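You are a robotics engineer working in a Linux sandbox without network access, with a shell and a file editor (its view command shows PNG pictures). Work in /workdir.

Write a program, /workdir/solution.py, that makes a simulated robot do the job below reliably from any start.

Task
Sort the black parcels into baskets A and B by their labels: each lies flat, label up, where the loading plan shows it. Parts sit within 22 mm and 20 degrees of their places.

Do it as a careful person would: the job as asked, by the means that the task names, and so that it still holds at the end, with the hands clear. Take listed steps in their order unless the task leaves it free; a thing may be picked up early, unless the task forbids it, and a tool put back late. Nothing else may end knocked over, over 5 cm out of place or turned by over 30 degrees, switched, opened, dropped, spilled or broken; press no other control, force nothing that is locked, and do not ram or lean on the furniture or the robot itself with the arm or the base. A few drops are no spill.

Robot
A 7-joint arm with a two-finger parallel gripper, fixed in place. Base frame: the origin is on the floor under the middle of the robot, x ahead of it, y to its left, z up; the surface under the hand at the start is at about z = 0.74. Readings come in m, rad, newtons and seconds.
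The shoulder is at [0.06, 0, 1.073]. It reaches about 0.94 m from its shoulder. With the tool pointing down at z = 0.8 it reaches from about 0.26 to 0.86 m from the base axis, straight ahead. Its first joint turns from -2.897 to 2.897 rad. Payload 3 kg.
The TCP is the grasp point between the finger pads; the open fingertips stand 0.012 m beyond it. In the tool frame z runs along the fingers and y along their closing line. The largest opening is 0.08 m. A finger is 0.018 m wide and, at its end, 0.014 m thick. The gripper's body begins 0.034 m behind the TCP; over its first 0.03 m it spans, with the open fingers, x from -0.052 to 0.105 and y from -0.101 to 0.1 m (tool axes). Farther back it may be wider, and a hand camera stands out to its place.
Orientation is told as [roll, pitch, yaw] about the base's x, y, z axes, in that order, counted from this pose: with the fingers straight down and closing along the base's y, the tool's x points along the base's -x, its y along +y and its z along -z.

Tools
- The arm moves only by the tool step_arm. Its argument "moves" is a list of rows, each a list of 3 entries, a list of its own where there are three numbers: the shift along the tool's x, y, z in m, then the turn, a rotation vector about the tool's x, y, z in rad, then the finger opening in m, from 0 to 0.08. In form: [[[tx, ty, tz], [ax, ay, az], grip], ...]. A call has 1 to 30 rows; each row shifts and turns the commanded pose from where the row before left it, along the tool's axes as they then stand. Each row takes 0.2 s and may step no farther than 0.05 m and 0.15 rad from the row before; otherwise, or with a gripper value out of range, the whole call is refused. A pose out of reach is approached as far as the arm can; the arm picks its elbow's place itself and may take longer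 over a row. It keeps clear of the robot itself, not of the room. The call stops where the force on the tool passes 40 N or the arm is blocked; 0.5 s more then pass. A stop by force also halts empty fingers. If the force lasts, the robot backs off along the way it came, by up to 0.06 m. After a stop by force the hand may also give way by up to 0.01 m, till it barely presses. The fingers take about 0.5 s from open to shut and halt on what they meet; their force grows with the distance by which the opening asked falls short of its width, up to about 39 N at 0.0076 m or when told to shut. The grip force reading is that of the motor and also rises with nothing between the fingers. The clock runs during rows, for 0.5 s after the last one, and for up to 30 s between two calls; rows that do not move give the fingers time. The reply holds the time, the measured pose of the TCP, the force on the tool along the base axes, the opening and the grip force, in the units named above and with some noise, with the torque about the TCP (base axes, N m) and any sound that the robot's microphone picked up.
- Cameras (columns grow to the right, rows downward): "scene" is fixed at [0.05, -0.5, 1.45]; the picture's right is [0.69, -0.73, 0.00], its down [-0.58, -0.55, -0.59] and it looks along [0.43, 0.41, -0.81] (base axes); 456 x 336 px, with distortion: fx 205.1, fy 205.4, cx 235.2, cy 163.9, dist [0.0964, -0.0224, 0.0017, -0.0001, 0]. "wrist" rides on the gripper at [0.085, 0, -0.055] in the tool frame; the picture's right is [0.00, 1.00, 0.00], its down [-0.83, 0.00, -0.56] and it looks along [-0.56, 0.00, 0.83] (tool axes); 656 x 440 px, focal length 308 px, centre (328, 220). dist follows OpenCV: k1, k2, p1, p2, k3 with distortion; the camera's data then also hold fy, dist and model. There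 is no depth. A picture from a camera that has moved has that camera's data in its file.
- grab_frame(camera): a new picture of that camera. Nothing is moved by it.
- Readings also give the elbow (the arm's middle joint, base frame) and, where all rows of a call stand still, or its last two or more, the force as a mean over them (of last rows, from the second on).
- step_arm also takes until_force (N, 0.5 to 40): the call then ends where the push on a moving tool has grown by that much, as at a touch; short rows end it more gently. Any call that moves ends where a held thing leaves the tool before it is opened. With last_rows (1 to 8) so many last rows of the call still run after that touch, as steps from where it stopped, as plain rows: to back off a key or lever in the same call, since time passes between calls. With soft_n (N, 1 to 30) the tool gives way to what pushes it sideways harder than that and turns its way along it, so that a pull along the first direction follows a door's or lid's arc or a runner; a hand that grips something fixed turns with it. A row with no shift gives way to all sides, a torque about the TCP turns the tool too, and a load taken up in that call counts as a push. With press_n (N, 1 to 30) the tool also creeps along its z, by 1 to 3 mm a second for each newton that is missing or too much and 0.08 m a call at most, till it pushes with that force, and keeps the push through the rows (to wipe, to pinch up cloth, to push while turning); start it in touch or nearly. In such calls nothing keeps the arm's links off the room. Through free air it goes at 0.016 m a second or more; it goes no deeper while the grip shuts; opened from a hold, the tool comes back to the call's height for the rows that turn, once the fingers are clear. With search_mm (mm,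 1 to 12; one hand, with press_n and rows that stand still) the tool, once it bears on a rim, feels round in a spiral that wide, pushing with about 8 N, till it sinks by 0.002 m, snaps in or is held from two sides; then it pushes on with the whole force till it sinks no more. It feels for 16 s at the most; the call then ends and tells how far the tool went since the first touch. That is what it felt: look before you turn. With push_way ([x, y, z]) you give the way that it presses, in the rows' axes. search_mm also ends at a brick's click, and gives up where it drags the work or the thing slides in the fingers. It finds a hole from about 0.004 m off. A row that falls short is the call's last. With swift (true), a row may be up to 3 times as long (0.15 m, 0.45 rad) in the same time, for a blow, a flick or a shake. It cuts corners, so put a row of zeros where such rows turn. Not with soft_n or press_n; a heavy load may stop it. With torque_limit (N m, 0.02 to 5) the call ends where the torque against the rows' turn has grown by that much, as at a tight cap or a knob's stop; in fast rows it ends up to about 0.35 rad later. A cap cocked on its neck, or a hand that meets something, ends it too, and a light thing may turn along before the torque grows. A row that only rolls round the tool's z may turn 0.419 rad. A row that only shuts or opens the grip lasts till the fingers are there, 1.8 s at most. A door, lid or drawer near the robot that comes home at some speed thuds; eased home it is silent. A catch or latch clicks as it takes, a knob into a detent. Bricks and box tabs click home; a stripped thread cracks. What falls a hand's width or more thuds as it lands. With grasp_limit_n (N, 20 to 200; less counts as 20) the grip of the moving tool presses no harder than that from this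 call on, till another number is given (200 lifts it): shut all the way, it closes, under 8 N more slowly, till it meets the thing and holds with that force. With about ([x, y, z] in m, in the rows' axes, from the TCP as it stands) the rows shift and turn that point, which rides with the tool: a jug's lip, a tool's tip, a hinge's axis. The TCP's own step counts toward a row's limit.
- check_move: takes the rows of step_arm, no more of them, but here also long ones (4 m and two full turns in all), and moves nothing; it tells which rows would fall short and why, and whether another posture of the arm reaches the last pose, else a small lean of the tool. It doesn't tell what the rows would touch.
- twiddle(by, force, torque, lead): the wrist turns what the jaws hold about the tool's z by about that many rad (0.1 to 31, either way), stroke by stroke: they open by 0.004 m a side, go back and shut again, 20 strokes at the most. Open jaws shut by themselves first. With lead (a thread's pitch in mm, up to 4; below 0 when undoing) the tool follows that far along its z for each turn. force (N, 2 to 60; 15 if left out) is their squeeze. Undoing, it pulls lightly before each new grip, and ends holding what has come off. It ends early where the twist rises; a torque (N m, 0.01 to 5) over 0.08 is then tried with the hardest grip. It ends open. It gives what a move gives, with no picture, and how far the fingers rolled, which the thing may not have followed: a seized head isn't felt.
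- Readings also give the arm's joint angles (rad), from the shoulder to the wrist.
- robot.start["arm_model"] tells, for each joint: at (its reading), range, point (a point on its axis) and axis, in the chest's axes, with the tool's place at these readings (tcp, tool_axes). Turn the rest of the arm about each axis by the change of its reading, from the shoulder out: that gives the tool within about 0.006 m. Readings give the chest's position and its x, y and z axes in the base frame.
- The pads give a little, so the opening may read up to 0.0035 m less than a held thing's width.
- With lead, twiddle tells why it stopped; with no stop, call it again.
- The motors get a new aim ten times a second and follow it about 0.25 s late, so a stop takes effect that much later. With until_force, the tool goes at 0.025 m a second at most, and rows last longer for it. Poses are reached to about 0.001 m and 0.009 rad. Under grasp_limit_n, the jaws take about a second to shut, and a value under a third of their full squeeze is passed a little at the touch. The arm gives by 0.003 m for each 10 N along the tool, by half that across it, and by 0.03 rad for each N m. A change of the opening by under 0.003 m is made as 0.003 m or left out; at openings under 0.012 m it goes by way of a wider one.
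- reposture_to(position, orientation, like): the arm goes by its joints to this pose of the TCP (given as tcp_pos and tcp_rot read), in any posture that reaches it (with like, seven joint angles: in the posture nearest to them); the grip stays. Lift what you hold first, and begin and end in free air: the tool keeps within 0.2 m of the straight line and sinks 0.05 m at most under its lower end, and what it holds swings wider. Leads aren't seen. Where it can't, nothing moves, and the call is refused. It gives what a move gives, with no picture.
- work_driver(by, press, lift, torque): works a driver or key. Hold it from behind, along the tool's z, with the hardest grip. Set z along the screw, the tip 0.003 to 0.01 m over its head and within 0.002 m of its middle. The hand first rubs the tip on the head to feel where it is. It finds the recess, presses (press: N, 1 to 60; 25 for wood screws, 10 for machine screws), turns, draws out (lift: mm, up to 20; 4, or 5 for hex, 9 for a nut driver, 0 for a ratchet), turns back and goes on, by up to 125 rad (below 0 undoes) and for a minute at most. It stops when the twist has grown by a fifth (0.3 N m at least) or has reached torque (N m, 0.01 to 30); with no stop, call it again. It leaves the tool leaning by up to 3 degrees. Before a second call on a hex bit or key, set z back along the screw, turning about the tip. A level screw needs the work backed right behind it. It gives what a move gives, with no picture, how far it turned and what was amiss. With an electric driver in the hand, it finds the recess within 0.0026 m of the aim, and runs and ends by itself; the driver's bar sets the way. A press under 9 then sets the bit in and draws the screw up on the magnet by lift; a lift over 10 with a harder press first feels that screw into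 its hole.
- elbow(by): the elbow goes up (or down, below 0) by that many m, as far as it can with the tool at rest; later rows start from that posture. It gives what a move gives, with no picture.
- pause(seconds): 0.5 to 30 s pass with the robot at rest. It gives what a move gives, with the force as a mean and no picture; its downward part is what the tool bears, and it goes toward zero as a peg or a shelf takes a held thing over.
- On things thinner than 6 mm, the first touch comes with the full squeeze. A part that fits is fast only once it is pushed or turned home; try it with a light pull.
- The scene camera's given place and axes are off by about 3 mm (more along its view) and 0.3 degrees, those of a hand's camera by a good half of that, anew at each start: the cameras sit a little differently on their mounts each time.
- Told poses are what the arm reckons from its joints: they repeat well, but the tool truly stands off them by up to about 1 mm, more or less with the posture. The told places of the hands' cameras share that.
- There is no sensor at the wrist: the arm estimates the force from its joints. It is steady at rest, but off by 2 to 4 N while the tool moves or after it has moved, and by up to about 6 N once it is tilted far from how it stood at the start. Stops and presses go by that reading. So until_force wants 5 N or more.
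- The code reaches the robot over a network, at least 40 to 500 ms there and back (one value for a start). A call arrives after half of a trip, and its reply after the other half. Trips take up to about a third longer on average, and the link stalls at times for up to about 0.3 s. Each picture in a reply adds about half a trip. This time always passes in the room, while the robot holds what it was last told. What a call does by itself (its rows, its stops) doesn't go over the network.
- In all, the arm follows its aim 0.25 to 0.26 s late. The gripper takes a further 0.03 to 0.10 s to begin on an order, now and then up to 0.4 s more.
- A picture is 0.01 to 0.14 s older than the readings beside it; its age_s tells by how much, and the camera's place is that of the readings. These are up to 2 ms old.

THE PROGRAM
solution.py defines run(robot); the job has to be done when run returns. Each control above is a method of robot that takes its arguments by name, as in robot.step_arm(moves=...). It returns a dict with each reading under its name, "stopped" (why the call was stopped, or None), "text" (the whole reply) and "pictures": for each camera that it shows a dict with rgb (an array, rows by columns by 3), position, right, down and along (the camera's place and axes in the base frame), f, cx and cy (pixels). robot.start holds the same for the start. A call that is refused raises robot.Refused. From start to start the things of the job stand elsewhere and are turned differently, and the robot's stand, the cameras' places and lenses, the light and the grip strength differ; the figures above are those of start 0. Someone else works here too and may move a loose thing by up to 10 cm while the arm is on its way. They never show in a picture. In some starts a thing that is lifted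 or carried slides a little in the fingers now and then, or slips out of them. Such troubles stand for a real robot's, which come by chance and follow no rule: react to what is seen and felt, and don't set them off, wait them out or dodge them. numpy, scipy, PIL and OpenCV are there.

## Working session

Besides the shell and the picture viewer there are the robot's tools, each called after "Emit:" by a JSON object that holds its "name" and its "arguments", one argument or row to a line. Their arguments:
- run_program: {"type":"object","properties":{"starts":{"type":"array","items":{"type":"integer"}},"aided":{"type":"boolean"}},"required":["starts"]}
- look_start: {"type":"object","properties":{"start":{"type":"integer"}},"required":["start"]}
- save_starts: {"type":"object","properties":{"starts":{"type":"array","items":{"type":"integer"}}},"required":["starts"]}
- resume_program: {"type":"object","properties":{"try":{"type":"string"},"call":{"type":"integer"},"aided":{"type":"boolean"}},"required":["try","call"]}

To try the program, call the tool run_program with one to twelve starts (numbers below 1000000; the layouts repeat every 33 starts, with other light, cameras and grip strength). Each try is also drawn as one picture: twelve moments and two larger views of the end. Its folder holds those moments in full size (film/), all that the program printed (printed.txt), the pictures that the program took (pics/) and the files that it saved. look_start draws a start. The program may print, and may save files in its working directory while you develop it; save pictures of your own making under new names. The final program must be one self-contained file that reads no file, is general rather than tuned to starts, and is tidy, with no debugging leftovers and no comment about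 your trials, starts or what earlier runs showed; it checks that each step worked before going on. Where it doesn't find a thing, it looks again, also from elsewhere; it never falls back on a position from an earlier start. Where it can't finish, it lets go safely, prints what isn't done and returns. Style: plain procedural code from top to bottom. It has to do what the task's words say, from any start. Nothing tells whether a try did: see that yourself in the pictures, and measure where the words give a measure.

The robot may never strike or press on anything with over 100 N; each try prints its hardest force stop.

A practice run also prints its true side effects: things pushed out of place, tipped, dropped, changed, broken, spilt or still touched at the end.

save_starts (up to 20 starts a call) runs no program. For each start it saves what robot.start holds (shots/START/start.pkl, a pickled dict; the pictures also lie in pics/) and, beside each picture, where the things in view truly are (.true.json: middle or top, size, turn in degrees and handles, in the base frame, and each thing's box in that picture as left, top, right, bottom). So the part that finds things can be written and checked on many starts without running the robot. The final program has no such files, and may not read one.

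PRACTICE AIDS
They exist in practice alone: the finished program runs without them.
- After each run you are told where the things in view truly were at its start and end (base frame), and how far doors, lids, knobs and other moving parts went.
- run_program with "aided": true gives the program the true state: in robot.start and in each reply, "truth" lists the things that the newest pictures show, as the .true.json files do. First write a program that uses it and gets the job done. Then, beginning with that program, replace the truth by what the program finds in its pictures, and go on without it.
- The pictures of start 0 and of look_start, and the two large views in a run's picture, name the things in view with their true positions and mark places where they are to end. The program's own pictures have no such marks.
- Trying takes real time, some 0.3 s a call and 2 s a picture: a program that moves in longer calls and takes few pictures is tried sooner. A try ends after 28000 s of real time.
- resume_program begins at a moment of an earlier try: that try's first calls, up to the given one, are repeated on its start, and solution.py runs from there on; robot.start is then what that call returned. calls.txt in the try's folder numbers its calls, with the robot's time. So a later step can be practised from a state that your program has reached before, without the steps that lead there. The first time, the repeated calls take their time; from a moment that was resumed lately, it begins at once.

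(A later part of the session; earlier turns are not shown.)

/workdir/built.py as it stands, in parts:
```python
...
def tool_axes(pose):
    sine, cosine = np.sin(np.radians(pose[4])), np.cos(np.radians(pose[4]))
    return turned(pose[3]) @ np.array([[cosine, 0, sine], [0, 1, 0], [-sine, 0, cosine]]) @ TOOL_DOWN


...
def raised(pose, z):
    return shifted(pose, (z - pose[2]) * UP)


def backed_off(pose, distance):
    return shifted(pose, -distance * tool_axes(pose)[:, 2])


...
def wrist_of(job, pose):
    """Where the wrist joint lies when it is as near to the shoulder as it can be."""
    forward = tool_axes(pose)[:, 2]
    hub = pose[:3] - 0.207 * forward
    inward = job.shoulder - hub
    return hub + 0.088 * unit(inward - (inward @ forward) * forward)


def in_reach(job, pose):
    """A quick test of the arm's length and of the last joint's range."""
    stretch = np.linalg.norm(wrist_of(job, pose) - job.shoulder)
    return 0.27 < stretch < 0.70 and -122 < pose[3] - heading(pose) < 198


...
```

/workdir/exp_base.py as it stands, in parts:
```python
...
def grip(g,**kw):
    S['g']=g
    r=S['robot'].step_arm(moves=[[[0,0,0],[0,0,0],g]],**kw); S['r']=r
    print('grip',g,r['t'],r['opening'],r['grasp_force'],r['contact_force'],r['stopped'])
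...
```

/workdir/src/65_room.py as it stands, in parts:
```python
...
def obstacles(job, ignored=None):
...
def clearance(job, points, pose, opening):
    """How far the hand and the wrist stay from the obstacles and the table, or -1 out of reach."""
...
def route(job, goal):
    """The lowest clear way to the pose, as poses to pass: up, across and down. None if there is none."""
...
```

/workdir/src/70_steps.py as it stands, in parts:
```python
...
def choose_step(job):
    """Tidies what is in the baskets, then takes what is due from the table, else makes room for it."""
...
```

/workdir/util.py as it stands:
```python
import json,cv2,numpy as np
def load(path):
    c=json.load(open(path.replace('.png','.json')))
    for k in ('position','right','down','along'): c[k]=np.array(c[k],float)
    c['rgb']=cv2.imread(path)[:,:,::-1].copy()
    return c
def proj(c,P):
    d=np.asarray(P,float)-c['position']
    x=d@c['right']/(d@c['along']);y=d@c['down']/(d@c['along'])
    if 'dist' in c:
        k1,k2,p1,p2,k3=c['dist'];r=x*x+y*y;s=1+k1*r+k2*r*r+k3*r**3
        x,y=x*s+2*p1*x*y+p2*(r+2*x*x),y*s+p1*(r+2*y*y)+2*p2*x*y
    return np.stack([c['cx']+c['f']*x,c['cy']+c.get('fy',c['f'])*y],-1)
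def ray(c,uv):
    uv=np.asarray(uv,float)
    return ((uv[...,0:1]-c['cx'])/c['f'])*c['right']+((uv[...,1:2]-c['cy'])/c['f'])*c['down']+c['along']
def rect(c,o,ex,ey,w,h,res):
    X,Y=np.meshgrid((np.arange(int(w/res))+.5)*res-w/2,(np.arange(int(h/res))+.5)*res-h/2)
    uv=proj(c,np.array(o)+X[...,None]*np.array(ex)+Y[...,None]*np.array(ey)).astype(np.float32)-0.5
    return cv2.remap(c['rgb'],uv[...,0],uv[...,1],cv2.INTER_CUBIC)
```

```bash
cd /workdir && cat src/70_steps.py src/80_act.py src/90_main.py
```

```text
# ---------------------------------------------------------------- planning a step
# A grip is a pose, the width to grip, the opening to come with and the tilt to turn by.

def misplacement(job, parcel):
    """How far a parcel is from its place along u and v, and by how much it is turned."""
    place, (u, v, _) = job.places[parcel.code], to_basket(job, parcel.centre)
    return u - place.u, v - place.v, wrap(heading(parcel.axes[:, 0]) - job.basket[2])


def lies_ready(job, parcel):
    return parcel.code is not None and label_up(parcel) and lies_on_ground(job, parcel)


def at_home(job, parcel):
    if not lies_ready(job, parcel):
        return False
    du, dv, turn = misplacement(job, parcel)
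    return np.hypot(du, dv) < 0.017 and abs(turn) < 15


def open_places_beside(job, code):
    """The other places in a place's column that are not filled yet."""
    filled = [code, *(parcel.code for parcel in job.parcels if at_home(job, parcel)), *job.given_up]
    return [place for other, place in job.places.items()
            if other not in filled and abs(place.u - job.places[code].u) < 0.03]


def is_due(job, parcel):
    """A parcel for a middle row has to wait for those at the ends of its column."""
    return (parcel.code is None or abs(job.places[parcel.code].v) > END_ROW
            or all(abs(place.v) < END_ROW for place in open_places_beside(job, parcel.code)))


def column_yaw(job, code):
    """The hand's yaw over a place: it fits into the basket only with its camera towards the middle."""
    return job.basket[2] + 180 * (job.places[code].spot[0] < 0)


def upright_grips(parcel):
    """Grips for moving a parcel without turning it over, the plainest first."""
    foot, top = parcel.centre[2] + half_height(parcel) * np.array([-1, 1])
    for tilt, shift, axis, side in product((0, 18, -18, 35, -30), (0, -0.01, 0.01, -0.02, 0.02), (1, 2, 0), (1, -1)):
        yaw = heading(side * parcel.axes[:, axis]) - 90
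        length = np.abs(direction(yaw) @ parcel.axes) @ parcel.size
        if abs(parcel.axes[2, axis]) < 0.7 and parcel.size[axis] < WIDEST - 0.008 and abs(shift) < length / 2 - 0.009:
            z = max(foot + FINGER_TIP + 0.004 + 0.003 * (tilt != 0), top - 0.016)
            yield Record(pose=make_pose(at_height(parcel.centre + shift * direction(yaw), z), yaw, tilt), turn=0,
                         width=np.abs(direction(yaw + 90) @ parcel.axes) @ parcel.size)


def turning_grips(parcel):
    """Grips for the next quarter turn: a lying parcel is stood on end, a standing one laid label up."""
    length, width, height = parcel.size
    if abs(parcel.axes[2, 0]) > 0.7:
        point = parcel.centre + (length / 2 - 0.016) * UP + (0.019 - height / 2) * parcel.axes[:, 2]
        yield Record(pose=make_pose(point, heading(-parcel.axes[:, 2]), -45), turn=90, width=width)
        return
    for side in (1, -1):
        point = parcel.centre + side * (length / 2 - 0.016) * parcel.axes[:, 0]
        point[2] += max(0.019 - half_height(parcel), 0)
        yield Record(pose=make_pose(point, heading(side * parcel.axes[:, 0]), 45), turn=-90,
                     width=width if abs(parcel.axes[2, 2]) > 0.7 else height)


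def onward_grips(job, parcel):
    """The grips that take a parcel to its next stage: into the basket if its label is up, else over."""
    if not lies_on_ground(job, parcel):
        return []
    if not label_up(parcel):
        return turning_grips(parcel)
    if parcel.code is None:
        return upright_grips(parcel)
    yaw = heading(parcel.axes[:, 0]) + column_yaw(job, parcel.code) - job.basket[2]
    return [grip for grip in islice(upright_grips(parcel), 8) if abs(wrap(grip.pose[3] - yaw)) < 1]


def possible(job, points, parcel, grips, margin):
    """Those of the grips that leave this much room, each with the widest opening that does."""
    points, own = nearby(points, parcel.centre, 0.35), parcel_points(parcel)
    for grip in grips:
        for play in (0.018, 0.012, 0.007):
            opening = min(grip.width + play, WIDEST)
            if (clearance(job, points, grip.pose, opening) > margin
                    and gap_to(own, grip.pose[:3], tool_axes(grip.pose), hand_boxes(opening)) > 0.001):
                yield changed(grip, opening=opening)
                break


def on_table(job, point):
    """Whether a point is within the stretch of table on which things were seen to stand."""
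    return cv2.pointPolygonTest(job.table, np.float32(point[:2]), True) > -0.015


def resting_pose(job, parcel, grip, spot, yaw, tilt):
    """The hand's pose that sets a parcel held in the grip pose down on the spot."""
    pose = make_pose(spot, yaw, tilt)
    load = carried(parcel, grip, pose)
    rest = at_height(spot, ground_at(job, spot) + half_height(load))
    return make_pose(pose[:3] + rest - load.centre, yaw, tilt)


def table_releases(job, points, parcel, grip, onward):
    """Poses for setting a parcel down in a roomy spot, if onward is set such that it can go on from there."""
    spots = from_basket(job, grid(np.arange(-0.6, 0.6, 0.025), np.arange(-0.15, 0.35, 0.025), [TABLE]))
    spots = np.array([spot for spot in spots if on_table(job, spot) and not in_basket(job, spot)])
    room = KDTree(points[:, :2]).query(spots[:, :2])[0]
    cost = (0.08 * level_distance(spots, parcel.centre) - np.minimum(room, 0.13)
            + 0.3 * np.maximum(np.abs(np.linalg.norm(spots[:, :2], axis=1) - 0.56) - 0.1, 0)
            + 0.05 * (np.sign(to_basket(job, spots)[:, 0]) != np.sign(to_basket(job, parcel.centre)[0])))
    for index in [index for index in np.argsort(cost) if room[index] > 0.05][:80:2]:
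        near = nearby(points, spots[index], 0.35)
        for turn in (0, 30, -30, 60, -60, 90, -90, 120, -120, 150, -150, 180):
            pose = resting_pose(job, parcel, grip.pose, spots[index], grip.pose[3] + turn, grip.pose[4] + grip.turn)
            load = carried(parcel, grip.pose, pose)
            if (in_reach(job, pose, 0.03) and clearance(job, near, pose, grip.width + 0.016) > 0.009
                    and parcel_clearance(near, load) > 0.022
                    and (not onward or any(in_reach(job, later.pose, 0.03)
                                           for later in possible(job, near, load, onward_grips(job, load), 0.01)))):
                yield pose


def basket_release(job, points, parcel, grip):
    """The pose that sets a parcel down as near to its place as the hand fits, or None."""
    place, best, choice = job.places[parcel.code], 0.0, None
    yaw = grip.pose[3] + job.basket[2] - heading(parcel.axes[:, 0])
    points = nearby(points, from_basket(job, [place.u, 0, 0]), 0.2)
    for inward, v in product((0, 0.003, 0.007), np.sign(place.v) * np.arange(0.014, 0.033, 0.001)):
        spot = from_basket(job, [place.u - np.sign(place.spot[0]) * inward, v, 0])
        pose = resting_pose(job, parcel, grip.pose, spot, yaw, 0)
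        room = min(clearance(job, points, pose, grip.width + RELEASE_PLAY),
                   parcel_clearance(points, carried(parcel, grip.pose, pose)))
        score = min(room, 0.004) - 0.1 * inward + 0.03 * abs(v)
        if room > 0.0005 and score > best:
            best, choice = score, pose
    return choice


def plan_stow(job, points, parcel):
    if lies_ready(job, parcel):
        for grip in possible(job, points, parcel, onward_grips(job, parcel), 0.003):
            release = basket_release(job, points, parcel, grip)
            if release is not None:
                yield Record(action=stow, parcel=parcel, grip=grip, poses=[grip.pose, release])


def plan_turn(job, points, parcel):
    if not label_up(parcel):
        for grip in possible(job, points, parcel, onward_grips(job, parcel), 0.004):
            for release in islice(table_releases(job, points, parcel, grip, True), 3):
                yield Record(action=carry, parcel=parcel, grip=grip, poses=[grip.pose, release])


def plan_carry(job, points, parcel):
    onward = lies_on_ground(job, parcel)
    for grip in islice(possible(job, points, parcel, upright_grips(parcel), 0.004), 4):
        for release in islice(table_releases(job, points, parcel, grip, onward), 2):
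            yield Record(action=carry, parcel=parcel, grip=grip, poses=[grip.pose, release])


def presses(parcel):
    """Poses and openings in which both fingertips, or just one, touch a parcel's top."""
    top = at_height(parcel.centre, parcel.centre[2] + half_height(parcel))
    longest = max((axis for axis in (parcel.axes * parcel.size).T), key=lambda axis: np.linalg.norm(axis[:2]))
    for finger, along, tilt, yaw in product((0, 1, -1), (0, 0.2, -0.2), (0, -17, 17, -30), range(0, 360, 15)):
        lean = np.radians(tilt)
        tip = FINGER_TIP * tool_axes(make_pose(top, yaw, tilt))[:, 2] - FINGER_HALF * abs(np.sin(lean)) * UP
        aside = finger * (WIDEST + FINGER_THICK) / 2 * direction(yaw + 90)
        yield make_pose(top + at_height(along * longest, 0) - tip - aside, yaw, tilt), WIDEST * abs(finger)


def plan_drag(job, points, parcel):
    """Drags a parcel by its top to where it can be gripped, at best for its next stage."""
    if not lies_on_ground(job, parcel) or abs(parcel.axes[2, 0]) > 0.7:
        return
    points, inside = nearby(points, parcel.centre, 0.45), in_basket(job, parcel.centre)
    touches = list(islice((press for press in presses(parcel) if clearance(job, points, *press) > 0.004), 60))
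    gap = min(parcel_clearance(points, parcel), 0.006) - 0.002
    margin = 0.005 if inside else 0.012
    for onward, length, yaw in product((True, False), (0.02, 0.035, 0.05, 0.07, 0.09, 0.12), range(0, 360, 15)):
        shift = length * direction(job.basket[2] + yaw)
        way = [changed(parcel, centre=parcel.centre + share * shift) for share in (1, 0.75, 0.5, 0.25)]
        if not on_table(job, way[0].centre) or any(parcel_clearance(points, moved) < gap for moved in way):
            continue
        grips = onward_grips(job, way[0]) if onward else islice(upright_grips(way[0]), 24)
        if not any(in_reach(job, grip.pose, 0.015) for grip in possible(job, points, way[0], grips, margin)):
            continue
        for pose, opening in touches:
            if all(clearance(job, points, shifted(pose, share * shift), opening) > 0.004 for share in (1, 0.6, 0.3)):
                yield Record(action=drag, parcel=parcel, opening=opening, poses=[pose, shifted(pose, shift)])
                break


def push_aim(job, parcel):
    """How far out a parcel in its column is to be pushed, or None if it is not."""
    if not lies_ready(job, parcel) or not is_due(job, parcel):
        return None
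    place, (du, dv, turn) = job.places[parcel.code], misplacement(job, parcel)
    short, aim = -np.sign(place.v) * dv, abs(place.v)
    if abs(du) > 0.015 or abs(turn) > 30 or short > aim + 0.005:
        return None
    if aim > END_ROW:
        return aim + 0.002 if short > 0.006 or (abs(turn) > 12 and short > -0.004) else None
    if open_places_beside(job, parcel.code):
        return aim + 0.008 if short > -0.004 else None
    return aim if short > 0.014 else None


def plan_push(job, points, parcel):
    """Pushes with the back of a finger, in strokes that stay within the hand's play in the basket."""
    aim = push_aim(job, parcel)
    if aim is None:
        return
    u, v, _ = to_basket(job, parcel.centre)
    place = job.places[parcel.code]
    way, middle = np.sign(place.v), place.u - place.spot[0]
    u = middle + np.clip(u - middle, -HAND_PLAY[0], HAND_PLAY[0])
    ahead = parcel.size[1] / 2 + FINGER_THICK + FINGER_TAPER * (parcel.size[2] - 0.004)
    slack = 0.005 + FINGER_HALF * abs(np.sin(np.radians(misplacement(job, parcel)[2])))
    reached, poses, openings = way * v, [], []
    while (aim - reached > 0.002 or not poses) and len(openings) < 3:
        half = np.clip(min(reached - ahead - slack + HAND_PLAY[1], aim - ahead - HAND_PLAY[1]), 0, WIDEST / 2)
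        half *= half > 0.007
        stroke = reached - ahead - slack - half, min(aim - ahead - half, HAND_PLAY[1])
        poses += [make_pose(from_basket(job, [u, way * along, BASKET_FLOOR + FINGER_TIP + 0.004]),
                            column_yaw(job, parcel.code)) for along in stroke]
        openings.append(2 * half)
        reached = stroke[1] + half + ahead
    goal = changed(parcel, centre=parcel.centre + (way * reached - v) * direction(job.basket[2] + 90))
    if (parcel_clearance(points, goal) > -0.003
            and all(clearance(job, points, pose, openings[index // 2]) > 0.0005 for index, pose in enumerate(poses))):
        yield Record(action=push, parcel=parcel, openings=openings, poses=poses)


def first_step(job, planners, parcels):
    """The first step that the planners find for any of the parcels and that the arm can follow."""
    for planner, parcel in product(planners, parcels):
        for step in islice(planner(job, obstacles(job, parcel), parcel), 6):
            path = [raised(pose, z) for pose in step.poses[:2] for z in (BASKET_TOP + 0.05, pose[2], BASKET_TOP + 0.05)]
            if arm_can_follow(job, path):
                return step
    return None


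def choose_step(job):
    """Tidies what is in the baskets, then takes what is due from the table, else makes room for it."""
    waiting = [parcel for parcel in job.parcels if parcel.code not in job.given_up
               and (not at_home(job, parcel) or push_aim(job, parcel) is not None)]
    waiting.sort(key=lambda parcel: (job.mishaps[parcel.code], -parcel.centre[2] - half_height(parcel) > -0.79))
    inside = [parcel for parcel in waiting if in_basket(job, parcel.centre)]
    astray = [parcel for parcel in inside if not at_home(job, parcel)]
    due = [parcel for parcel in waiting if not in_basket(job, parcel.centre) and is_due(job, parcel)]
    blocking = [parcel for parcel in job.parcels if parcel.code not in job.given_up and not is_due(job, parcel)
                and not any(parcel is other for other in astray)
                and any(level_distance(parcel.centre, other.centre) < 0.13 for other in due + astray)]
    return (first_step(job, [plan_push], inside)
            or first_step(job, [plan_stow], [parcel for parcel in astray if is_due(job, parcel)])
            or first_step(job, [plan_carry, plan_drag], astray)
            or first_step(job, [plan_stow, plan_turn, plan_carry, plan_drag], due)
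            or first_step(job, [plan_carry, plan_drag], blocking))


# ---------------------------------------------------------------- doing a step

def close_in(job, parcel, pose):
    """Checks a parcel from close by. Gives it as seen, and the pose moved along with it."""
    lookout = backed_off(pose, 0.06)
    if pose[4] > -1 and label_up(parcel) and clearance(job, obstacles(job), lookout, WIDEST) > 0.008:
        travel(job, lookout)
        view = take_view(job)
    else:
        view = view_from(job, parcel.centre, pose[3], 10, 0.19)
    before = changed(parcel)
    note_view(job, view)
    seen = next((other for other in job.parcels if other is parcel or (other.code and other.code == parcel.code)), None)
    if seen is None or not (seen.view is view or refit_dark_parcel(job, view, seen)):
        forget(job, [parcel])
        raise Mishap("a parcel is not where it was")
    turn = Rotation.from_matrix(seen.axes @ before.axes.T).as_rotvec(degrees=True)
    if np.linalg.norm(seen.centre - before.centre) > 0.012 or np.linalg.norm(turn) > 12:
        raise Replan
    point = seen.centre + turned(turn[2]) @ (pose[:3] - before.centre)
    if lies_on_ground(job, seen) and label_up(seen) and abs(pose[2] - before.centre[2]) < half_height(before):
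        point[2] = max(point[2], pose[2])
    return seen, make_pose(point, pose[3] + turn[2], pose[4])


def pick_up(job, parcel, grip):
    parcel, pose = close_in(job, parcel, grip.pose)
    grip = next(possible(job, obstacles(job, parcel), parcel, [changed(grip, pose=pose)], 0.001), None)
    if grip is None:
        raise Replan
    set_fingers(job, grip.opening)
    if np.abs(job.pose - backed_off(pose, 0.06))[3:].max() > 13 or level_distance(job.pose[:3], pose[:3]) > 0.06:
        travel(job, backed_off(pose, 0.06))
    follow(job, [backed_off(pose, 0.045)])
    lose_track(job, parcel)
    if feel_towards(job, pose) > 0.004:
        raise Mishap("the fingers met something on their way to a parcel")
    set_fingers(job, 0)
    if abs(job.reading["opening"] - grip.width) > 0.007 and lies_on_ground(job, parcel) or job.reading["opening"] < 0.012:
        set_fingers(job, grip.opening)
        raise Mishap("the fingers did not close on the parcel")
    job.held = Record(parcel=parcel, pose=job.pose.copy(), width=job.reading["opening"], turn=0)


def lose_track(job, parcel):
    """Drops what is known of a parcel's place, as it is about to be moved."""
    forget(job, [parcel])
    if parcel.code:
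        job.places[parcel.code].sightings = []


def check_hold(job):
    if abs(job.reading["opening"] - job.held.width) > 0.008:
        raise Mishap("the parcel is no longer held as it was")


def put_down(job, pose, play):
    """Feels the held parcel down, lets go of it and backs off."""
    travel(job, raised(pose, pose[2] + (0.035 if not in_basket(job, pose[:3]) else 0.075)))
    check_hold(job)
    left = feel_towards(job, raised(pose, pose[2] - 0.004))
    check_hold(job)
    if left > (0.01 if in_basket(job, pose[:3]) else 0.03):
        raise Mishap("the parcel met something on its way down")
    parcel = carried(job.held.parcel, job.held.pose, job.pose)
    if np.abs(parcel.axes[2]).max() > 0.97:
        vertical = parcel.axes[:, np.abs(parcel.axes[2]).argmax()]
        parcel.axes = Rotation.align_vectors([np.sign(vertical[2]) * UP], [vertical])[0].as_matrix() @ parcel.axes
        parcel.centre[2] = ground_at(job, parcel.centre) + half_height(parcel)
    follow(job, [raised(job.pose, job.pose[2] + 0.001)])
    set_fingers(job, job.held.width + play)
    job.held = None
    job.parcels.append(parcel)
    follow(job, [backed_off(job.pose, 0.035)], 0.01)
    follow(job, [raised(job.pose, job.pose[2] + 0.035)])
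    return parcel


def look_again(job, parcel):
    """Sees where a parcel came to lie after it was handled."""
    set_fingers(job, WIDEST)
    if in_basket(job, parcel.centre):
        look_into_basket(job, np.sign(to_basket(job, parcel.centre)[0]), job.pose[3])
        seen = not any(other is parcel for other in job.parcels)
    else:
        view = look_at(job, parcel.centre, job.pose[3], 25, 0.24)
        seen = not any(other is parcel for other in job.parcels) or (
            not label_up(parcel) and refit_dark_parcel(job, view, parcel))
    if not seen or len(job.parcels) < len(job.places):
        forget(job, [parcel])
        inspect(job, parcel.centre)


def carry(job, step):
    pick_up(job, step.parcel, step.grip)
    look_again(job, put_down(job, step.poses[1] + (job.held.pose - step.grip.pose) * [0, 0, 1, 0, 0], 0.016))


def check_load(job):
    """Checks over the basket that the parcel has not slid in the fingers and that the basket has not moved."""
    view, held = take_view(job), job.held
    load = carried(held.parcel, held.pose, job.pose)
    view.hidden = view.blocked.copy()
    quad = find_labels(view, list(job.places)).get(load.code)
    if quad is not None:
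        top = load.axes[:, 2] * (load.size[2] / 2 - 0.001)
        middle, axes = fit_label(view, quad, job.places[load.code].label, load.centre + top, load.axes)
        print('in hand',((middle-load.centre-top)@load.axes*1e3).round(1),round(np.degrees(np.arcsin(axes[2,0])),1))  # DEV
        if abs(axes[2, 0]) > 0.16 or np.linalg.norm(middle - load.centre - top) > 0.004:
            load = changed(load, centre=middle - axes[:, 2] * np.linalg.norm(top), axes=axes)
            held.parcel, held.pose = load, job.pose.copy()
    else: print('in hand: no label')  # DEV
    view.blocked |= silhouette(view, corners_of(load, 0.006))
    basket, _, agreement = fit_rim([view], job.basket, (10, 4))
    print('hover rim',((basket-job.basket)*[1e3,1e3,1]).round(1),round(agreement,2))  # DEV
    if agreement < 0.3 or level_distance(basket, job.basket) > 0.006:
        look_down_on_baskets(job, job.basket)


def stow(job, step):
    pick_up(job, step.parcel, step.grip)
    travel(job, raised(step.poses[1], BASKET_TOP + 0.05))
    check_hold(job)
    check_load(job)
    release = basket_release(job, obstacles(job), job.held.parcel, job.held)
    if release is None:
        raise Mishap("there is no room in the basket for the parcel as it is held")
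    look_again(job, put_down(job, release, RELEASE_PLAY))


def drag(job, step):
    parcel, pose = close_in(job, step.parcel, step.poses[0])
    set_fingers(job, step.opening)
    travel(job, raised(pose, pose[2] + 0.02))
    lose_track(job, parcel)
    left = feel_towards(job, raised(pose, pose[2] - 0.008))
    if not job.reading["stopped"] or left > 0.016:
        raise Mishap("the fingers did not come down on the parcel")
    start = job.pose
    shift = step.poses[1][:3] - step.poses[0][:3]
    follow(job, [raised(start, start[2] - 0.001), shifted(start, shift - 0.001 * UP)], 0.008)
    follow(job, [raised(job.pose, job.pose[2] + 0.04)])
    job.parcels.append(changed(parcel, centre=parcel.centre + shift))
    look_again(job, job.parcels[-1])


def push(job, step):
    parcel = step.parcel
    set_fingers(job, step.openings[0])
    travel(job, raised(step.poses[0], BASKET_TOP + 0.005))
    lose_track(job, parcel)
    for opening, start, end in zip(step.openings, step.poses[::2], step.poses[1::2]):
        if feel_towards(job, start) > 0.004:
            raise Mishap("the fingers met something in the basket")
        set_fingers(job, opening)
        follow(job, [end], 0.005)
    back = 0.005 * unit(start[:3] - end[:3])
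    follow(job, [shifted(end, back), raised(shifted(end, back), BASKET_TOP + 0.005)], 0.02)
    place = job.places[parcel.code]
    job.parcels.append(changed(parcel, centre=from_basket(job, [place.u, place.v, parcel.centre[2]])))
    look_again(job, job.parcels[-1])


def free_hand(job):
    """Lifts the hand clear and puts what it still holds down on the table."""
    set_fingers(job, job.opening)
    if job.held is not None and job.reading["opening"] < 0.012:
        job.held = None
    job.lost.append(job.pose[:3])
    if job.pose[2] < BASKET_TOP:
        away = backed_off(job.pose, 0.035)
        move(job, [away, raised(away, max(away[2], BASKET_TOP + 0.03))], 0.02)
    if job.held is not None:
        job.held.width = job.reading["opening"]
        for pose in islice(table_releases(job, obstacles(job), job.held.parcel, job.held, False), 8):
            if route(job, raised(pose, pose[2] + 0.035)) is not None:
                forget(job, [put_down(job, pose, 0.016)])
                job.lost.append(pose[:3])
                break
        else:
            raise Mishap("there is no room to put a parcel down")
    set_fingers(job, WIDEST)


# ---------------------------------------------------------------- the job

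def load_baskets(job):
    """Takes step after step until a fresh look at both baskets leaves nothing to do."""
    upset, checked, searches = False, False, 0
    for _ in range(10 * len(job.places)):
        step = None
        try:
            if upset:
                free_hand(job)
                upset = False
            if len(job.parcels) < len(job.places) and (job.lost or searches < 3):
                searches += not job.lost
                search(job)
            step = choose_step(job)
            if step is None and checked:
                return
            checked = step is None
            dev_step(job, step)  # DEV
            if checked:
                for side in (-1, 1):
                    inspect(job, from_basket(job, [side * BASKET_PITCH / 2, 0, 0]))
            else:
                step.action(job, step)
        except Replan:
            print('replan')  # DEV
            set_fingers(job, WIDEST)
        except (Mishap, job.robot.Refused) as mishap:
            print(f"Trying again: {mishap}.")
            upset = True
            if step is not None:
                job.lost.append(step.parcel.centre)
                job.mishaps[step.parcel.code] += 1


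def run(robot):
    job = Record(robot=robot, shoulder=np.array([0.06, 0.0, robot.start["chest position"][2]]), opening=WIDEST,
                 camera_fix=np.zeros(6), board=np.zeros((0, 3)), clutter=np.zeros((0, 3)), places={}, parcels=[],
                 held=None, lost=[], mishaps=Counter(), given_up=[])
    note_reading(job, robot.start)
    dev_start(job)  # DEV
    try:
        find_baskets(job)
        read_plan(job)
        survey_table(job)
        feet = [basket_ring(job, side, FLOOR_HALF, TABLE) for side in (-1, 1)] + [[p.centre for p in job.parcels]]
        job.table = cv2.convexHull(np.float32(np.vstack(feet)[:, :2]))
        load_baskets(job)
        free_hand(job)
        travel(job, make_pose(from_basket(job, [0, -0.05, BASKET_TOP + 0.15]), job.basket[2] + 90))
    except (Mishap, robot.Refused) as mishap:
        print(f"Stopped: {mishap}.")
    dev_end(job)  # DEV
    done = [parcel.code for parcel in job.parcels if at_home(job, parcel)]
    left = sorted(set(job.places) - set(done))
    print("All parcels are in their places." if done and not left else f"Not in place: {', '.join(left) or 'all'}.")
```

```bash
cd /workdir && ls runs/ runs/010_start10 | head -60 && cat runs/010_start10/printed.txt | cut -c1-260 | head -120; cat lib.py; ls runs/010_start10/pics | wc -l
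```

```text
runs/:
001_start0
003_start2
004_start2
005_start2
006_start2
007_start2
008_start0
008_start3
008_start6
008_start9
009_start10
009_start15
009_start18
009_start6
010_start10

runs/010_start10:
calls.txt
film
film.png
pics
printed.txt
solution.py
states.pkl
basket [  0.3385   0.4391 -44.8921] [ 0.   0.3 -2.9 -1.4  5.3  0.1] 1.0 tags 1.53
blob [ 0.0225  0.7202 68.3344  0.0716  0.0366  0.0262] 0.002 (0, 1, 2) 2 [0.6, np.float32(0.49)]
blob [ 0.6315  0.2328 22.3537  0.0656  0.0369  0.023 ] 0.0008 (0, 1, 2) 4 [0.6, np.float32(0.3)]
== #43 t=55 cpu=4 n=13 stow B2 [-314. -136.  753.] yaw 42 up [0. 0. 1.] size [71. 41. 27.] | [(-314, -136, 756, 42, 0), (170, 27, 759, 0, 0)]
in hand: no label
hover rim [ 0.1 -0.5 -0. ] 0.94
   #56 stopped: stopped in row 17: the force on the tool changed by as much as was asked; the commanded pose now lies on the row's line, as far along as the tool got [0.4771, 0.3369, 0.7595] [1.0, 1.0, -1.6]
== #65 t=88 cpu=5 n=13 push B2 [170.  26. 757.] yaw 0 up [0. 0. 1.] size [71. 41. 28.] | [(169, -27, 759, 0, 0), (169, 27, 759, 0, 0), (169, -1, 759, 0, 0), (169, 27, 759, 0, 0)]
== #80 t=112 cpu=6 n=13 stow A2 [-302.  -34.  755.] yaw 21 up [0. 0. 1.] size [76. 44. 30.] | [(-311, -37, 756, 21, 0), (-85, 27, 759, 0, 0)]
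in hand: no label
hover rim [ 1.7 -1.9 -0.3] 0.92
   #93 stopped: stopped in row 17: the force on the tool changed by as much as was asked; the commanded pose now lies on the row's line, as far along as the tool got [0.2971, 0.5173, 0.7593] [0.3, 0.5, 0.0]
== #102 t=143 cpu=7 n=13 push A2 [-74.  27. 758.] yaw 0 up [0. 0. 1.] size [76. 44. 30.] | [(-75, -27, 759, 0, 0), (-76, 27, 759, 0, 0), (-76, -1, 759, 0, 0), (-76, 27, 759, 0, 0)]
== #117 t=167 cpu=8 n=13 stow A1 [448. 114. 752.] yaw 123 up [0. 0. 1.] size [84. 42. 24.] | [(448, 114, 756, -57, 0), (-170, 26, 759, -180, 0)]
in hand: no label
hover rim [0.3 1.  0.1] 1.0
   #131 stopped: stopped in row 17: the force on the tool changed by as much as was asked; the commanded pose now lies on the row's line, as far along as the tool got [0.2369, 0.5777, 0.7597] [0.2, 2.0, 1.3]
== #140 t=203 cpu=9 n=13 push A1 [-171.   27.  755.] yaw 0 up [0. 0. 1.] size [84. 42. 23.] | [(-170, -27, 759, -180, 0), (-169, 27, 759, -180, 0), (-169, -1, 759, -180, 0), (-169, 27, 759, -180, 0)]
== #155 t=228 cpu=9 n=13 stow B6 [361. -94. 752.] yaw -107 up [0. 0. 1.] size [81. 43. 25.] | [(361, -94, 756, -107, 0), (170, -26, 759, 0, 0)]
in hand: no label
hover rim [-0.1  0.1  0.1] 0.97
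   #169 stopped: stopped in row 17: the force on the tool changed by as much as was asked; the commanded pose now lies on the row's line, as far along as the tool got [0.4406, 0.2998, 0.7601] [0.3, 1.0, -1.6]
== #178 t=265 cpu=10 n=13 push B6 [171. -26. 755.] yaw 0 up [0. 0. 1.] size [81. 43. 24.] | [(170, 17, 759, 0, 0), (169, -2, 759, 0, 0)]
== #190 t=284 cpu=12 n=13 carry A4 [-372.  178.  753.] yaw -83 up [0. 0. 1.] size [86. 40. 26.] | [(-369, 159, 759, -83, 18), (366, -38, 759, 37, 18)]
   #202 stopped: stopped in row 9: the force on the tool changed by as much as was asked; the commanded pose now lies on the row's line, as far along as the tool got [0.5708, 0.1542, 0.759] [0.2, 1.6, 0.0]
== #211 t=323 cpu=12 n=13 stow A4 [350. -50. 753.] yaw 37 up [0. 0. 1.] size [86. 40. 26.] | [(350, -50, 756, 37, 0), (-75, 27, 759, 0, 0)]
in hand: no label
hover rim [ 1.6 -2.  -0.4] 0.96
   #224 stopped: stopped in row 17: the force on the tool changed by as much as was asked; the commanded pose now lies on the row's line, as far along as the tool got [0.3033, 0.5117, 0.7588] [-1.0, 1.1, 0.2]
== #233 t=352 cpu=14 n=13 push A4 [-76.  27. 756.] yaw 0 up [0. 0. 1.] size [86. 40. 26.] | [(-76, -15, 759, 0, 0), (-76, 3, 759, 0, 0)]
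== #245 t=371 cpu=15 n=13 carry A6 [-261.  230.  754.] yaw 104 up [0. 0. 1.] size [78. 36. 29.] | [(-261, 230, 759, -76, 18), (-350, -100, 759, -136, 18)]
   #258 stopped: stopped in row 9: the force on the tool changed by as much as was asked; the commanded pose now lies on the row's line, as far along as the tool got [0.0201, 0.6156, 0.7589] [0.8, 0.8, -0.6]
== #267 t=408 cpu=16 n=13 stow A6 [-350. -100.  754.] yaw 44 up [0. 0. 1.] size [78. 36. 29.] | [(-350, -100, 756, 44, 0), (-75, -27, 759, 0, 0)]
in hand: no label
hover rim [ 2.1 -2.5 -0.4] 0.57
   #281 stopped: stopped in row 17: the force on the tool changed by as much as was asked; the commanded pose now lies on the row's line, as far along as the tool got [0.266, 0.473, 0.7598] [2.1, 1.5, 0.4]
== #290 t=441 cpu=18 n=13 carry None [-423.  -24.  753.] yaw 113 up [ 0.  0. -1.] size [72. 37. 26.] | [(-423, -24, 756, -67, 0), (-375, -75, 756, -97, 0)]
refit [1.6 0.2] 0.7 [0.6 0.3 0.3] 0.0006
   #301 stopped: stopped in row 9: the force on the tool changed by as much as was asked; the commanded pose now lies on the row's line, as far along as the tool got [0.0199, 0.6515, 0.756] [0.8, 0.2, -1.2]
refit [-0.9 -1.3] -1.2 [0.9 0.4 0.2] 0.0006
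== #310 t=475 cpu=19 n=13 carry A7 [347. 243. 757.] yaw -176 up [0. 0. 1.] size [67. 42. 33.] | [(348, 233, 759, 94, -18), (358, -94, 759, -146, -18)]
   #320 stopped: stopped in row 10: the force on the tool changed by as much as was asked; the commanded pose now lies on the row's line, as far along as the tool got [0.5263, 0.1184, 0.7593] [-0.4, 1.9, 0.3]
== #329 t=506 cpu=20 n=13 stow A7 [ 351. -100.  757.] yaw -56 up [0. 0. 1.] size [67. 42. 33.] | [(351, -100, 757, 124, 0), (-170, -27, 760, -180, 0)]
in hand: no label
hover rim [-0.6  0.5  0.1] 1.0
   #342 stopped: stopped in row 17: the force on the tool changed by as much as was asked; the commanded pose now lies on the row's line, as far along as the tool got [0.1996, 0.5405, 0.761] [0.3, 1.3, 1.9]
== #351 t=538 cpu=22 n=13 push A7 [-170.  -26.  759.] yaw -1 up [0. 0. 1.] size [67. 42. 32.] | [(-169, 27, 759, -180, 0), (-170, -27, 759, -180, 0), (-170, 2, 759, -180, 0), (-170, -27, 759, -180, 0)]
== #366 t=562 cpu=22 n=13 stow A5 [442. -89. 751.] yaw -75 up [0. 0. 1.] size [72. 45. 21.] | [(442, -89, 756, 105, 0), (-170, -19, 759, -180, 0)]
in hand: no label
hover rim [-0.8  0.4 -0.1] 1.0
   #379 stopped: stopped in row 17: the force on the tool changed by as much as was asked; the commanded pose now lies on the row's line, as far along as the tool got [0.2041, 0.5463, 0.7591] [-1.8, 1.1, 0.2]
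== #388 t=595 cpu=24 n=13 push A5 [-171.  -18.  754.] yaw 0 up [0. 0. 1.] size [72. 45. 21.] | [(-169, 26, 759, -180, 0), (-169, -1, 759, -180, 0)]
== #400 t=614 cpu=25 n=13 carry None [-376.  -75.  753.] yaw 82 up [-0. -0. -1.] size [72. 37. 26.] | [(-373, -56, 759, 82, 45), (445, -77, 796, 22, -45)]
refit [-0.8  0.9] 0.8 [0.7 0.5 0.3] 0.0006
Trying again: the hand has no clear way.
== #407 t=624 cpu=26 n=13 carry None [-377.  -75.  753.] yaw 83 up [-0. -0. -1.] size [72. 37. 26.] | [(-374, -56, 759, 83, 45), (405, -104, 796, 143, -45)]
refit [-0.3  0. ] -0.6 [0.8 0.5 0.4] 0.0006
Trying again: the hand has no clear way.
== #414 t=630 cpu=26 n=13 carry None [-377.  -76.  753.] yaw 82 up [-0. -0. -1.] size [72. 37. 26.] | [(-374, -56, 759, 82, 45), (405, -104, 796, 142, -45)]
refit [-0.   0.1] 0.6 [0.8 0.4 0.4] 0.0006
Trying again: the hand has no clear way.
== #421 t=636 cpu=27 n=13 carry None [-377.  -76.  753.] yaw 83 up [-0. -0. -1.] size [72. 37. 26.] | [(-375, -56, 759, 83, 45), (405, -104, 796, 143, -45)]
refit [0.3 0.2] 0.1 [0.5 0.5 0.3] 0.0006
Trying again: the hand has no clear way.
== #428 t=642 cpu=28 n=13 carry None [-377.  -75.  753.] yaw 83 up [-0. -0. -1.] size [72. 37. 26.] | [(-375, -56, 759, 83, 45), (405, -104, 796, 143, -45)]
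refit [-0.1 -0.3] -0.1 [0.9 0.5 0.4] 0.0006
Trying again: the hand has no clear way.
== #435 t=648 cpu=29 n=13 carry None [-377.  -76.  753.] yaw 83 up [-0. -0. -1.] size [72. 37. 26.] | [(-375, -56, 759, 83, 45), (405, -104, 796, 143, -45)]
refit [0.2 0.2] 0.1 [0.6 0.5 0.3] 0.0006
Trying again: the hand has no clear way.
== #442 t=655 cpu=29 n=13 carry None [-377.  -75.  753.] yaw 83 up [-0. -0. -1.] size [72. 37. 26.] | [(-375, -56, 759, 83, 45), (405, -104, 796, 143, -45)]
refit [-0.1 -0.2] -0.6 [0.8 0.5 0.4] 0.0006
Trying again: the hand has no clear way.
== #449 t=661 cpu=30 n=13 carry None [-377.  -76.  753.] yaw 82 up [-0. -0. -1.] size [72. 37. 26.] | [(-374, -56, 759, 82, 45), (405, -104, 796, 142, -45)]
refit [0.1 0.3] 0.7 [0.5 0.6 0.3] 0.0005
Trying again: the hand has no clear way.
== #456 t=667 cpu=31 n=13 carry None [-377.  -75.  753.] yaw 83 up [-0. -0. -1.] size [72. 37. 26.] | [(-375, -56, 759, 83, 45), (405, -104, 796, 143, -45)]
refit [-0.3 -0.3] -0.1 [0.7 0.4 0.4] 0.0006
Trying again: the hand has no clear way.
== #463 t=673 cpu=32 n=13 carry None [-377.  -76.  753.] yaw 83 up [-0. -0. -1.] size [72. 37. 26.] | [(-375, -56, 759, 83, 45), (405, -104, 796, 143, -45)]
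refit [ 0.2 -0. ] -0.8 [0.7 0.5 0.4] 0.0006
Trying again: the hand has no clear way.
== #470 t=679 cpu=32 n=13 carry None [-377.  -76.  753.] yaw 82 up [-0. -0. -1.] size [72. 37. 26.] | [(-374, -56, 759, 82, 45), (405, -104, 796, 142, -45)]
refit [0.  0.1] 0.5 [0.6 0.4 0.3] 0.0006
Trying again: the hand has no clear way.
== #477 t=685 cpu=33 n=13 carry None [-377.  -75.  753.] yaw 83 up [-0. -0. -1.] size [72. 37. 26.] | [(-374, -56, 759, 83, 45), (405, -104, 796, 143, -45)]
refit [-0.2 -0. ] 0.2 [0.7 0.6 0.4] 0.0006
Trying again: the hand has no clear way.
== #484 t=691 cpu=34 n=13 carry None [-377.  -76.  753.] yaw 83 up [-0. -0. -1.] size [72. 37. 26.] | [(-375, -56, 759, 83, 45), (405, -104, 796, 143, -45)]
refit [-0.  -0.1] 0.1 [0.9 0.5 0.4] 0.0006
Trying again: the hand has no clear way.
== #491 t=697 cpu=34 n=13 carry None [-377.  -76.  753.] yaw 83 up [-0. -0. -1.] size [72. 37. 26.] | [(-375, -56, 759, 83, 45), (405, -104, 796, 143, -45)]
refit [0.2 0.2] -0.4 [0.6 0.5 0.3] 0.0005
Trying again: the hand has no clear way.
== #498 t=704 cpu=35 n=13 carry None [-377.  -75.  753.] yaw 83 up [-0. -0. -1.] size [72. 37. 26.] | [(-375, -56, 759, 83, 45), (405, -104, 796, 143, -45)]
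refit [-0.  -0.3] 0.4 [0.8 0.5 0.4] 0.0006
Trying again: the hand has no clear way.
== #505 t=710 cpu=36 n=13 carry None [-377.  -76.  753.] yaw 83 up [-0. -0. -1.] size [72. 37. 26.] | [(-374, -56, 759, 83, 45), (405, -104, 796, 143, -45)]
refit [-0.   0.4] -0.2 [0.7 0.5 0.4] 0.0006
Trying again: the hand has no clear way.
== #512 t=716 cpu=37 n=13 carry None [-377.  -75.  753.] yaw 83 up [-0. -0. -1.] size [72. 37. 26.] | [(-375, -56, 759, 83, 45), (405, -104, 796, 143, -45)]
refit [-0.   0.1] 0.1 [0.7 0.5 0.3] 0.0006
Trying again: the hand has no clear way.
== #519 t=722 cpu=37 n=13 carry None [-377.  -75.  753.] yaw 83 up [-0. -0. -1.] size [72. 37. 26.] | [(-375, -56, 759, 83, 45), (405, -104, 796, 143, -45)]
refit [ 0.1 -0.2] -0.7 [0.7 0.5 0.4] 0.0006
Trying again: the hand has no clear way.
== #526 t=728 cpu=38 n=13 carry None [-377.  -75.  753.] yaw 82 up [-0. -0. -1.] size [72. 37. 26.] | [(-374, -56, 759, 82, 45), (405, -104, 796, 142, -45)]
refit [0.1 0.1] 0.7 [0.9 0.5 0.4] 0.0006
Trying again: the hand has no clear way.
== #533 t=734 cpu=39 n=13 carry None [-377.  -75.  753.] yaw 83 up [-0. -0. -1.] size [72. 37. 26.] | [(-375, -56, 759, 83, 45), (405, -104, 796, 143, -45)]
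refit [-0.1 -0.1] 0.1 [0.8 0.5 0.4] 0.0006
Trying again: the hand has no clear way.
== #540 t=741 cpu=39 n=13 carry None [-377.  -75.  753.] yaw 83 up [-0. -0. -1.] size [72. 37. 26.] | [(-375, -56, 759, 83, 45), (405, -104, 796, 143, -45)]
refit [0.1 0.1] 0.1 [0.7 0.6 0.3] 0.0006
Trying again: the hand has no clear way.
== #547 t=747 cpu=40 n=13 carry None [-377.  -75.  753.] yaw 83 up [-0. -0. -1.] size [72. 37. 26.] | [(-375, -56, 759, 83, 45), (405, -104, 796, 143, -45)]
refit [ 0.  -0.1] -0.7 [0.7 0.5 0.4] 0.0006
Trying again: the hand has no clear way.
== #554 t=753 cpu=41 n=13 carry None [-377.  -75.  753.] yaw 82 up [-0. -0. -1.] size [72. 37. 26.] | [(-374, -56, 759, 82, 45), (405, -104, 796, 142, -45)]
refit [-0.1  0.1] 0.5 [0.8 0.5 0.4] 0.0006
import glob,os,pickle,json,sys
_src=''.join(open(f).read() for f in sorted(glob.glob('/workdir/src/*.py')))
open('/workdir/built.py','w').write(_src)
from built import *
import built
from util import load
SIZES=dict(A1=(.084,.042,.023),A2=(.076,.044,.032),A3=(.066,.038,.025),A4=(.086,.04,.028),A5=(.072,.045,.021),A6=(.078,.036,.029),A7=(.068,.042,.034),B1=(.082,.044,.03),B2=(.07,.04,.027),B3=(.086,.045,.021),B4=(.074,.037,.026),B5=(.066,.041,.031),B6=(.08,.043,.024))
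CODES=list(SIZES)
def truth_of(entries):
    T={}
    for e in entries:
        for t in e.get('truth') or []:
            if 'parcel' in t['name']:
                T[[k for k,v in SIZES.items() if sorted(v)==sorted(t['size'])][0]]=t
            else: T[t['name']]=t
    return T
332
```

```bash
cd /workdir && cat > t_state.py <<'EOF'
from lib import *
import sys, types
sys.modules['solution']=built
np.set_printoptions(suppress=True, linewidth=200, precision=4)
class FakeRobot:
    class Refused(Exception): pass
    def check_move(s,moves): return {}
def load_state(run,n=None):
    S=pickle.load(open(f'/workdir/runs/{run}/states.pkl','rb'))
    s=S[-1] if n is None else [x for x in S if x['n']==n][0]
    job=Record(**s); job.robot=FakeRobot(); job.shoulder=np.array([.06,0,1.073]); job.opening=.08; job.held=None; job.reading=dict(opening=.08)
    job.axes=tool_axes(job.pose); job.lost=[]; job.mishaps=Counter(); job.given_up=[]; job.failed=[]
    return job
EOF
cat > t_1.py <<'EOF'
from t_state import *
job=load_state('010_start10',407)
step=choose_step(job)
print(step.action.__name__,step.poses, step.grip.opening)
g=backed_off(step.poses[0],.06)
pts=obstacles(job)
print('pose',job.pose, 'goal',g)
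for z in (0,.02,.04,.07,.1,.15,.2):
    p=raised(g,g[2]+z); print(z,clearance(job,pts,p,step.grip.opening),in_reach(job,p),np.linalg.norm(wrist_of(job,p)-job.shoulder))
print(route(job,g))
EOF
python3 t_1.py; grep -n "" runs/010_start10/calls.txt | sed -n 398,410p | cut -c1-200; grep -c . runs/010_start10/printed.txt;  tail -5 runs/010_start10/printed.txt
```

```text
carry [array([ 0.0338,  0.6633,  0.759 , 37.9768, 45.    ]), array([  0.5525,   0.0799,   0.7956,  97.9768, -45.    ])] 0.05461921244399057
pose [ 0.0404  0.6664  0.8676 37.0131  9.9695] goal [ 0.0673  0.6894  0.8014 37.9768 45.    ]
0 -1.0 False 0.719129684189078
0.02 -1.0 False 0.7170856209691883
0.04 -1.0 False 0.7155760015946394
0.07 -1.0 False 0.7143190822280021
0.1 -1.0 False 0.7142740212002782
0.15 -1.0 False 0.7168821653137127
0.2 -1.0 False 0.7227970246681678
None
398:398 614.2 s step_arm
399:399 614.3 s grab_frame
400:400 615.4 s check_move
401:401 615.5 s check_move
402:402 620.1 s step_arm
403:403 620.2 s grab_frame
404:404 621.8 s step_arm
405:405 622.8 s step_arm
406:406 623.8 s step_arm
407:407 624.3 s check_move
408:408 624.4 s check_move
409:409 626.2 s step_arm
410:410 626.3 s grab_frame
388
refit [0.1 0.1] 0.5 [0.9 0.4 0.4] 0.0006
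Trying again: the hand has no clear way.
END # 1178 t 1312.3 cpu 113
A1 -1,1,-0 | A2 1,1,0 | A4 -1,6,-0 | A5 -1,-4,-0 | A6 -1,6,-1 | A7 1,-0,0 | B1 -582,-42,66 | B2 0,0,1 | B3 389,-18,163 | B5 -394,115,-27 | B6 1,-4,0 | 
Not in place: A3, B1, B3, B4, B5.
```

```bash
cd /workdir && ls runs/010_start10/pics | grep png | head -60 | tr '\n' ' '; grep grab runs/010_start10/calls.txt | head -40 | awk '{print $1}' | tr '\n' ' '; cat util.py sheet.py
```

```text
000_scene.png 000_wrist.png 003_wrist.png 007_wrist.png 010_wrist.png 014_wrist.png 017_wrist.png 021_wrist.png 024_wrist.png 028_wrist.png 032_wrist.png 035_wrist.png 039_wrist.png 042_wrist.png 046_wrist.png 049_wrist.png 054_wrist.png 063_wrist.png 076_wrist.png 095_wrist.png 1006_wrist.png 100_wrist.png 1013_wrist.png 1020_wrist.png 1027_wrist.png 1034_wrist.png 1041_wrist.png 1048_wrist.png 1055_wrist.png 1062_wrist.png 1070_wrist.png 1077_wrist.png 1084_wrist.png 108_wrist.png 1091_wrist.png 1098_wrist.png 1105_wrist.png 1112_wrist.png 1119_wrist.png 1126_wrist.png 1133_wrist.png 1141_wrist.png 1148_wrist.png 1155_wrist.png 1162_wrist.png 1169_wrist.png 1176_wrist.png 1183_wrist.png 1190_wrist.png 1197_wrist.png 1204_wrist.png 1211_wrist.png 1219_wrist.png 121_wrist.png 1226_wrist.png 1233_wrist.png 138_wrist.png 143_wrist.png 152_wrist.png 164_wrist.png 3 6 9 12 15 18 21 24 27 30 33 36 39 42 46 53 64 79 83 90 101 116 120 128 139 154 158 166 177 189 194 210 214 221 232 244 248 266 271 278 import json,cv2,numpy as np
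def load(path):
    c=json.load(open(path.replace('.png','.json')))
    for k in ('position','right','down','along'): c[k]=np.array(c[k],float)
    c['rgb']=cv2.imread(path)[:,:,::-1].copy()
    return c
def proj(c,P):
    d=np.asarray(P,float)-c['position']
    x=d@c['right']/(d@c['along']);y=d@c['down']/(d@c['along'])
    if 'dist' in c:
        k1,k2,p1,p2,k3=c['dist'];r=x*x+y*y;s=1+k1*r+k2*r*r+k3*r**3
        x,y=x*s+2*p1*x*y+p2*(r+2*x*x),y*s+p1*(r+2*y*y)+2*p2*x*y
    return np.stack([c['cx']+c['f']*x,c['cy']+c.get('fy',c['f'])*y],-1)
def ray(c,uv):
    uv=np.asarray(uv,float)
    return ((uv[...,0:1]-c['cx'])/c['f'])*c['right']+((uv[...,1:2]-c['cy'])/c['f'])*c['down']+c['along']
def rect(c,o,ex,ey,w,h,res):
    X,Y=np.meshgrid((np.arange(int(w/res))+.5)*res-w/2,(np.arange(int(h/res))+.5)*res-h/2)
    uv=proj(c,np.array(o)+X[...,None]*np.array(ex)+Y[...,None]*np.array(ey)).astype(np.float32)-0.5
    return cv2.remap(c['rgb'],uv[...,0],uv[...,1],cv2.INTER_CUBIC)
import cv2,numpy as np,sys,glob
def sheet(files,out,cols=3,w=656,gain=1.3):
    ims=[]
    for f in files:
        im=cv2.imread(f); im=cv2.resize(im,(w,int(w*440/656)),interpolation=cv2.INTER_CUBIC if w>im.shape[1] else cv2.INTER_AREA)
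        im=np.clip(im*gain,0,255).astype(np.uint8)
        cv2.putText(im,f.split('/')[-1][:-4],(4,16),0,.55,(0,255,255),1); ims.append(im)
    while len(ims)%cols: ims.append(ims[0]*0)
    cv2.imwrite(out,np.vstack([np.hstack(ims[i:i+cols]) for i in range(0,len(ims),cols)]))
if __name__=='__main__':
    sheet(sys.argv[4:],sys.argv[1],int(sys.argv[2]),int(sys.argv[3]))
```

```bash
cd /workdir && P=runs/010_start10/pics; python3 sheet.py v/a.png 2 656 $P/054_wrist.png $P/063_wrist.png $P/108_wrist.png $P/152_wrist.png
```

```text
(no output)
```

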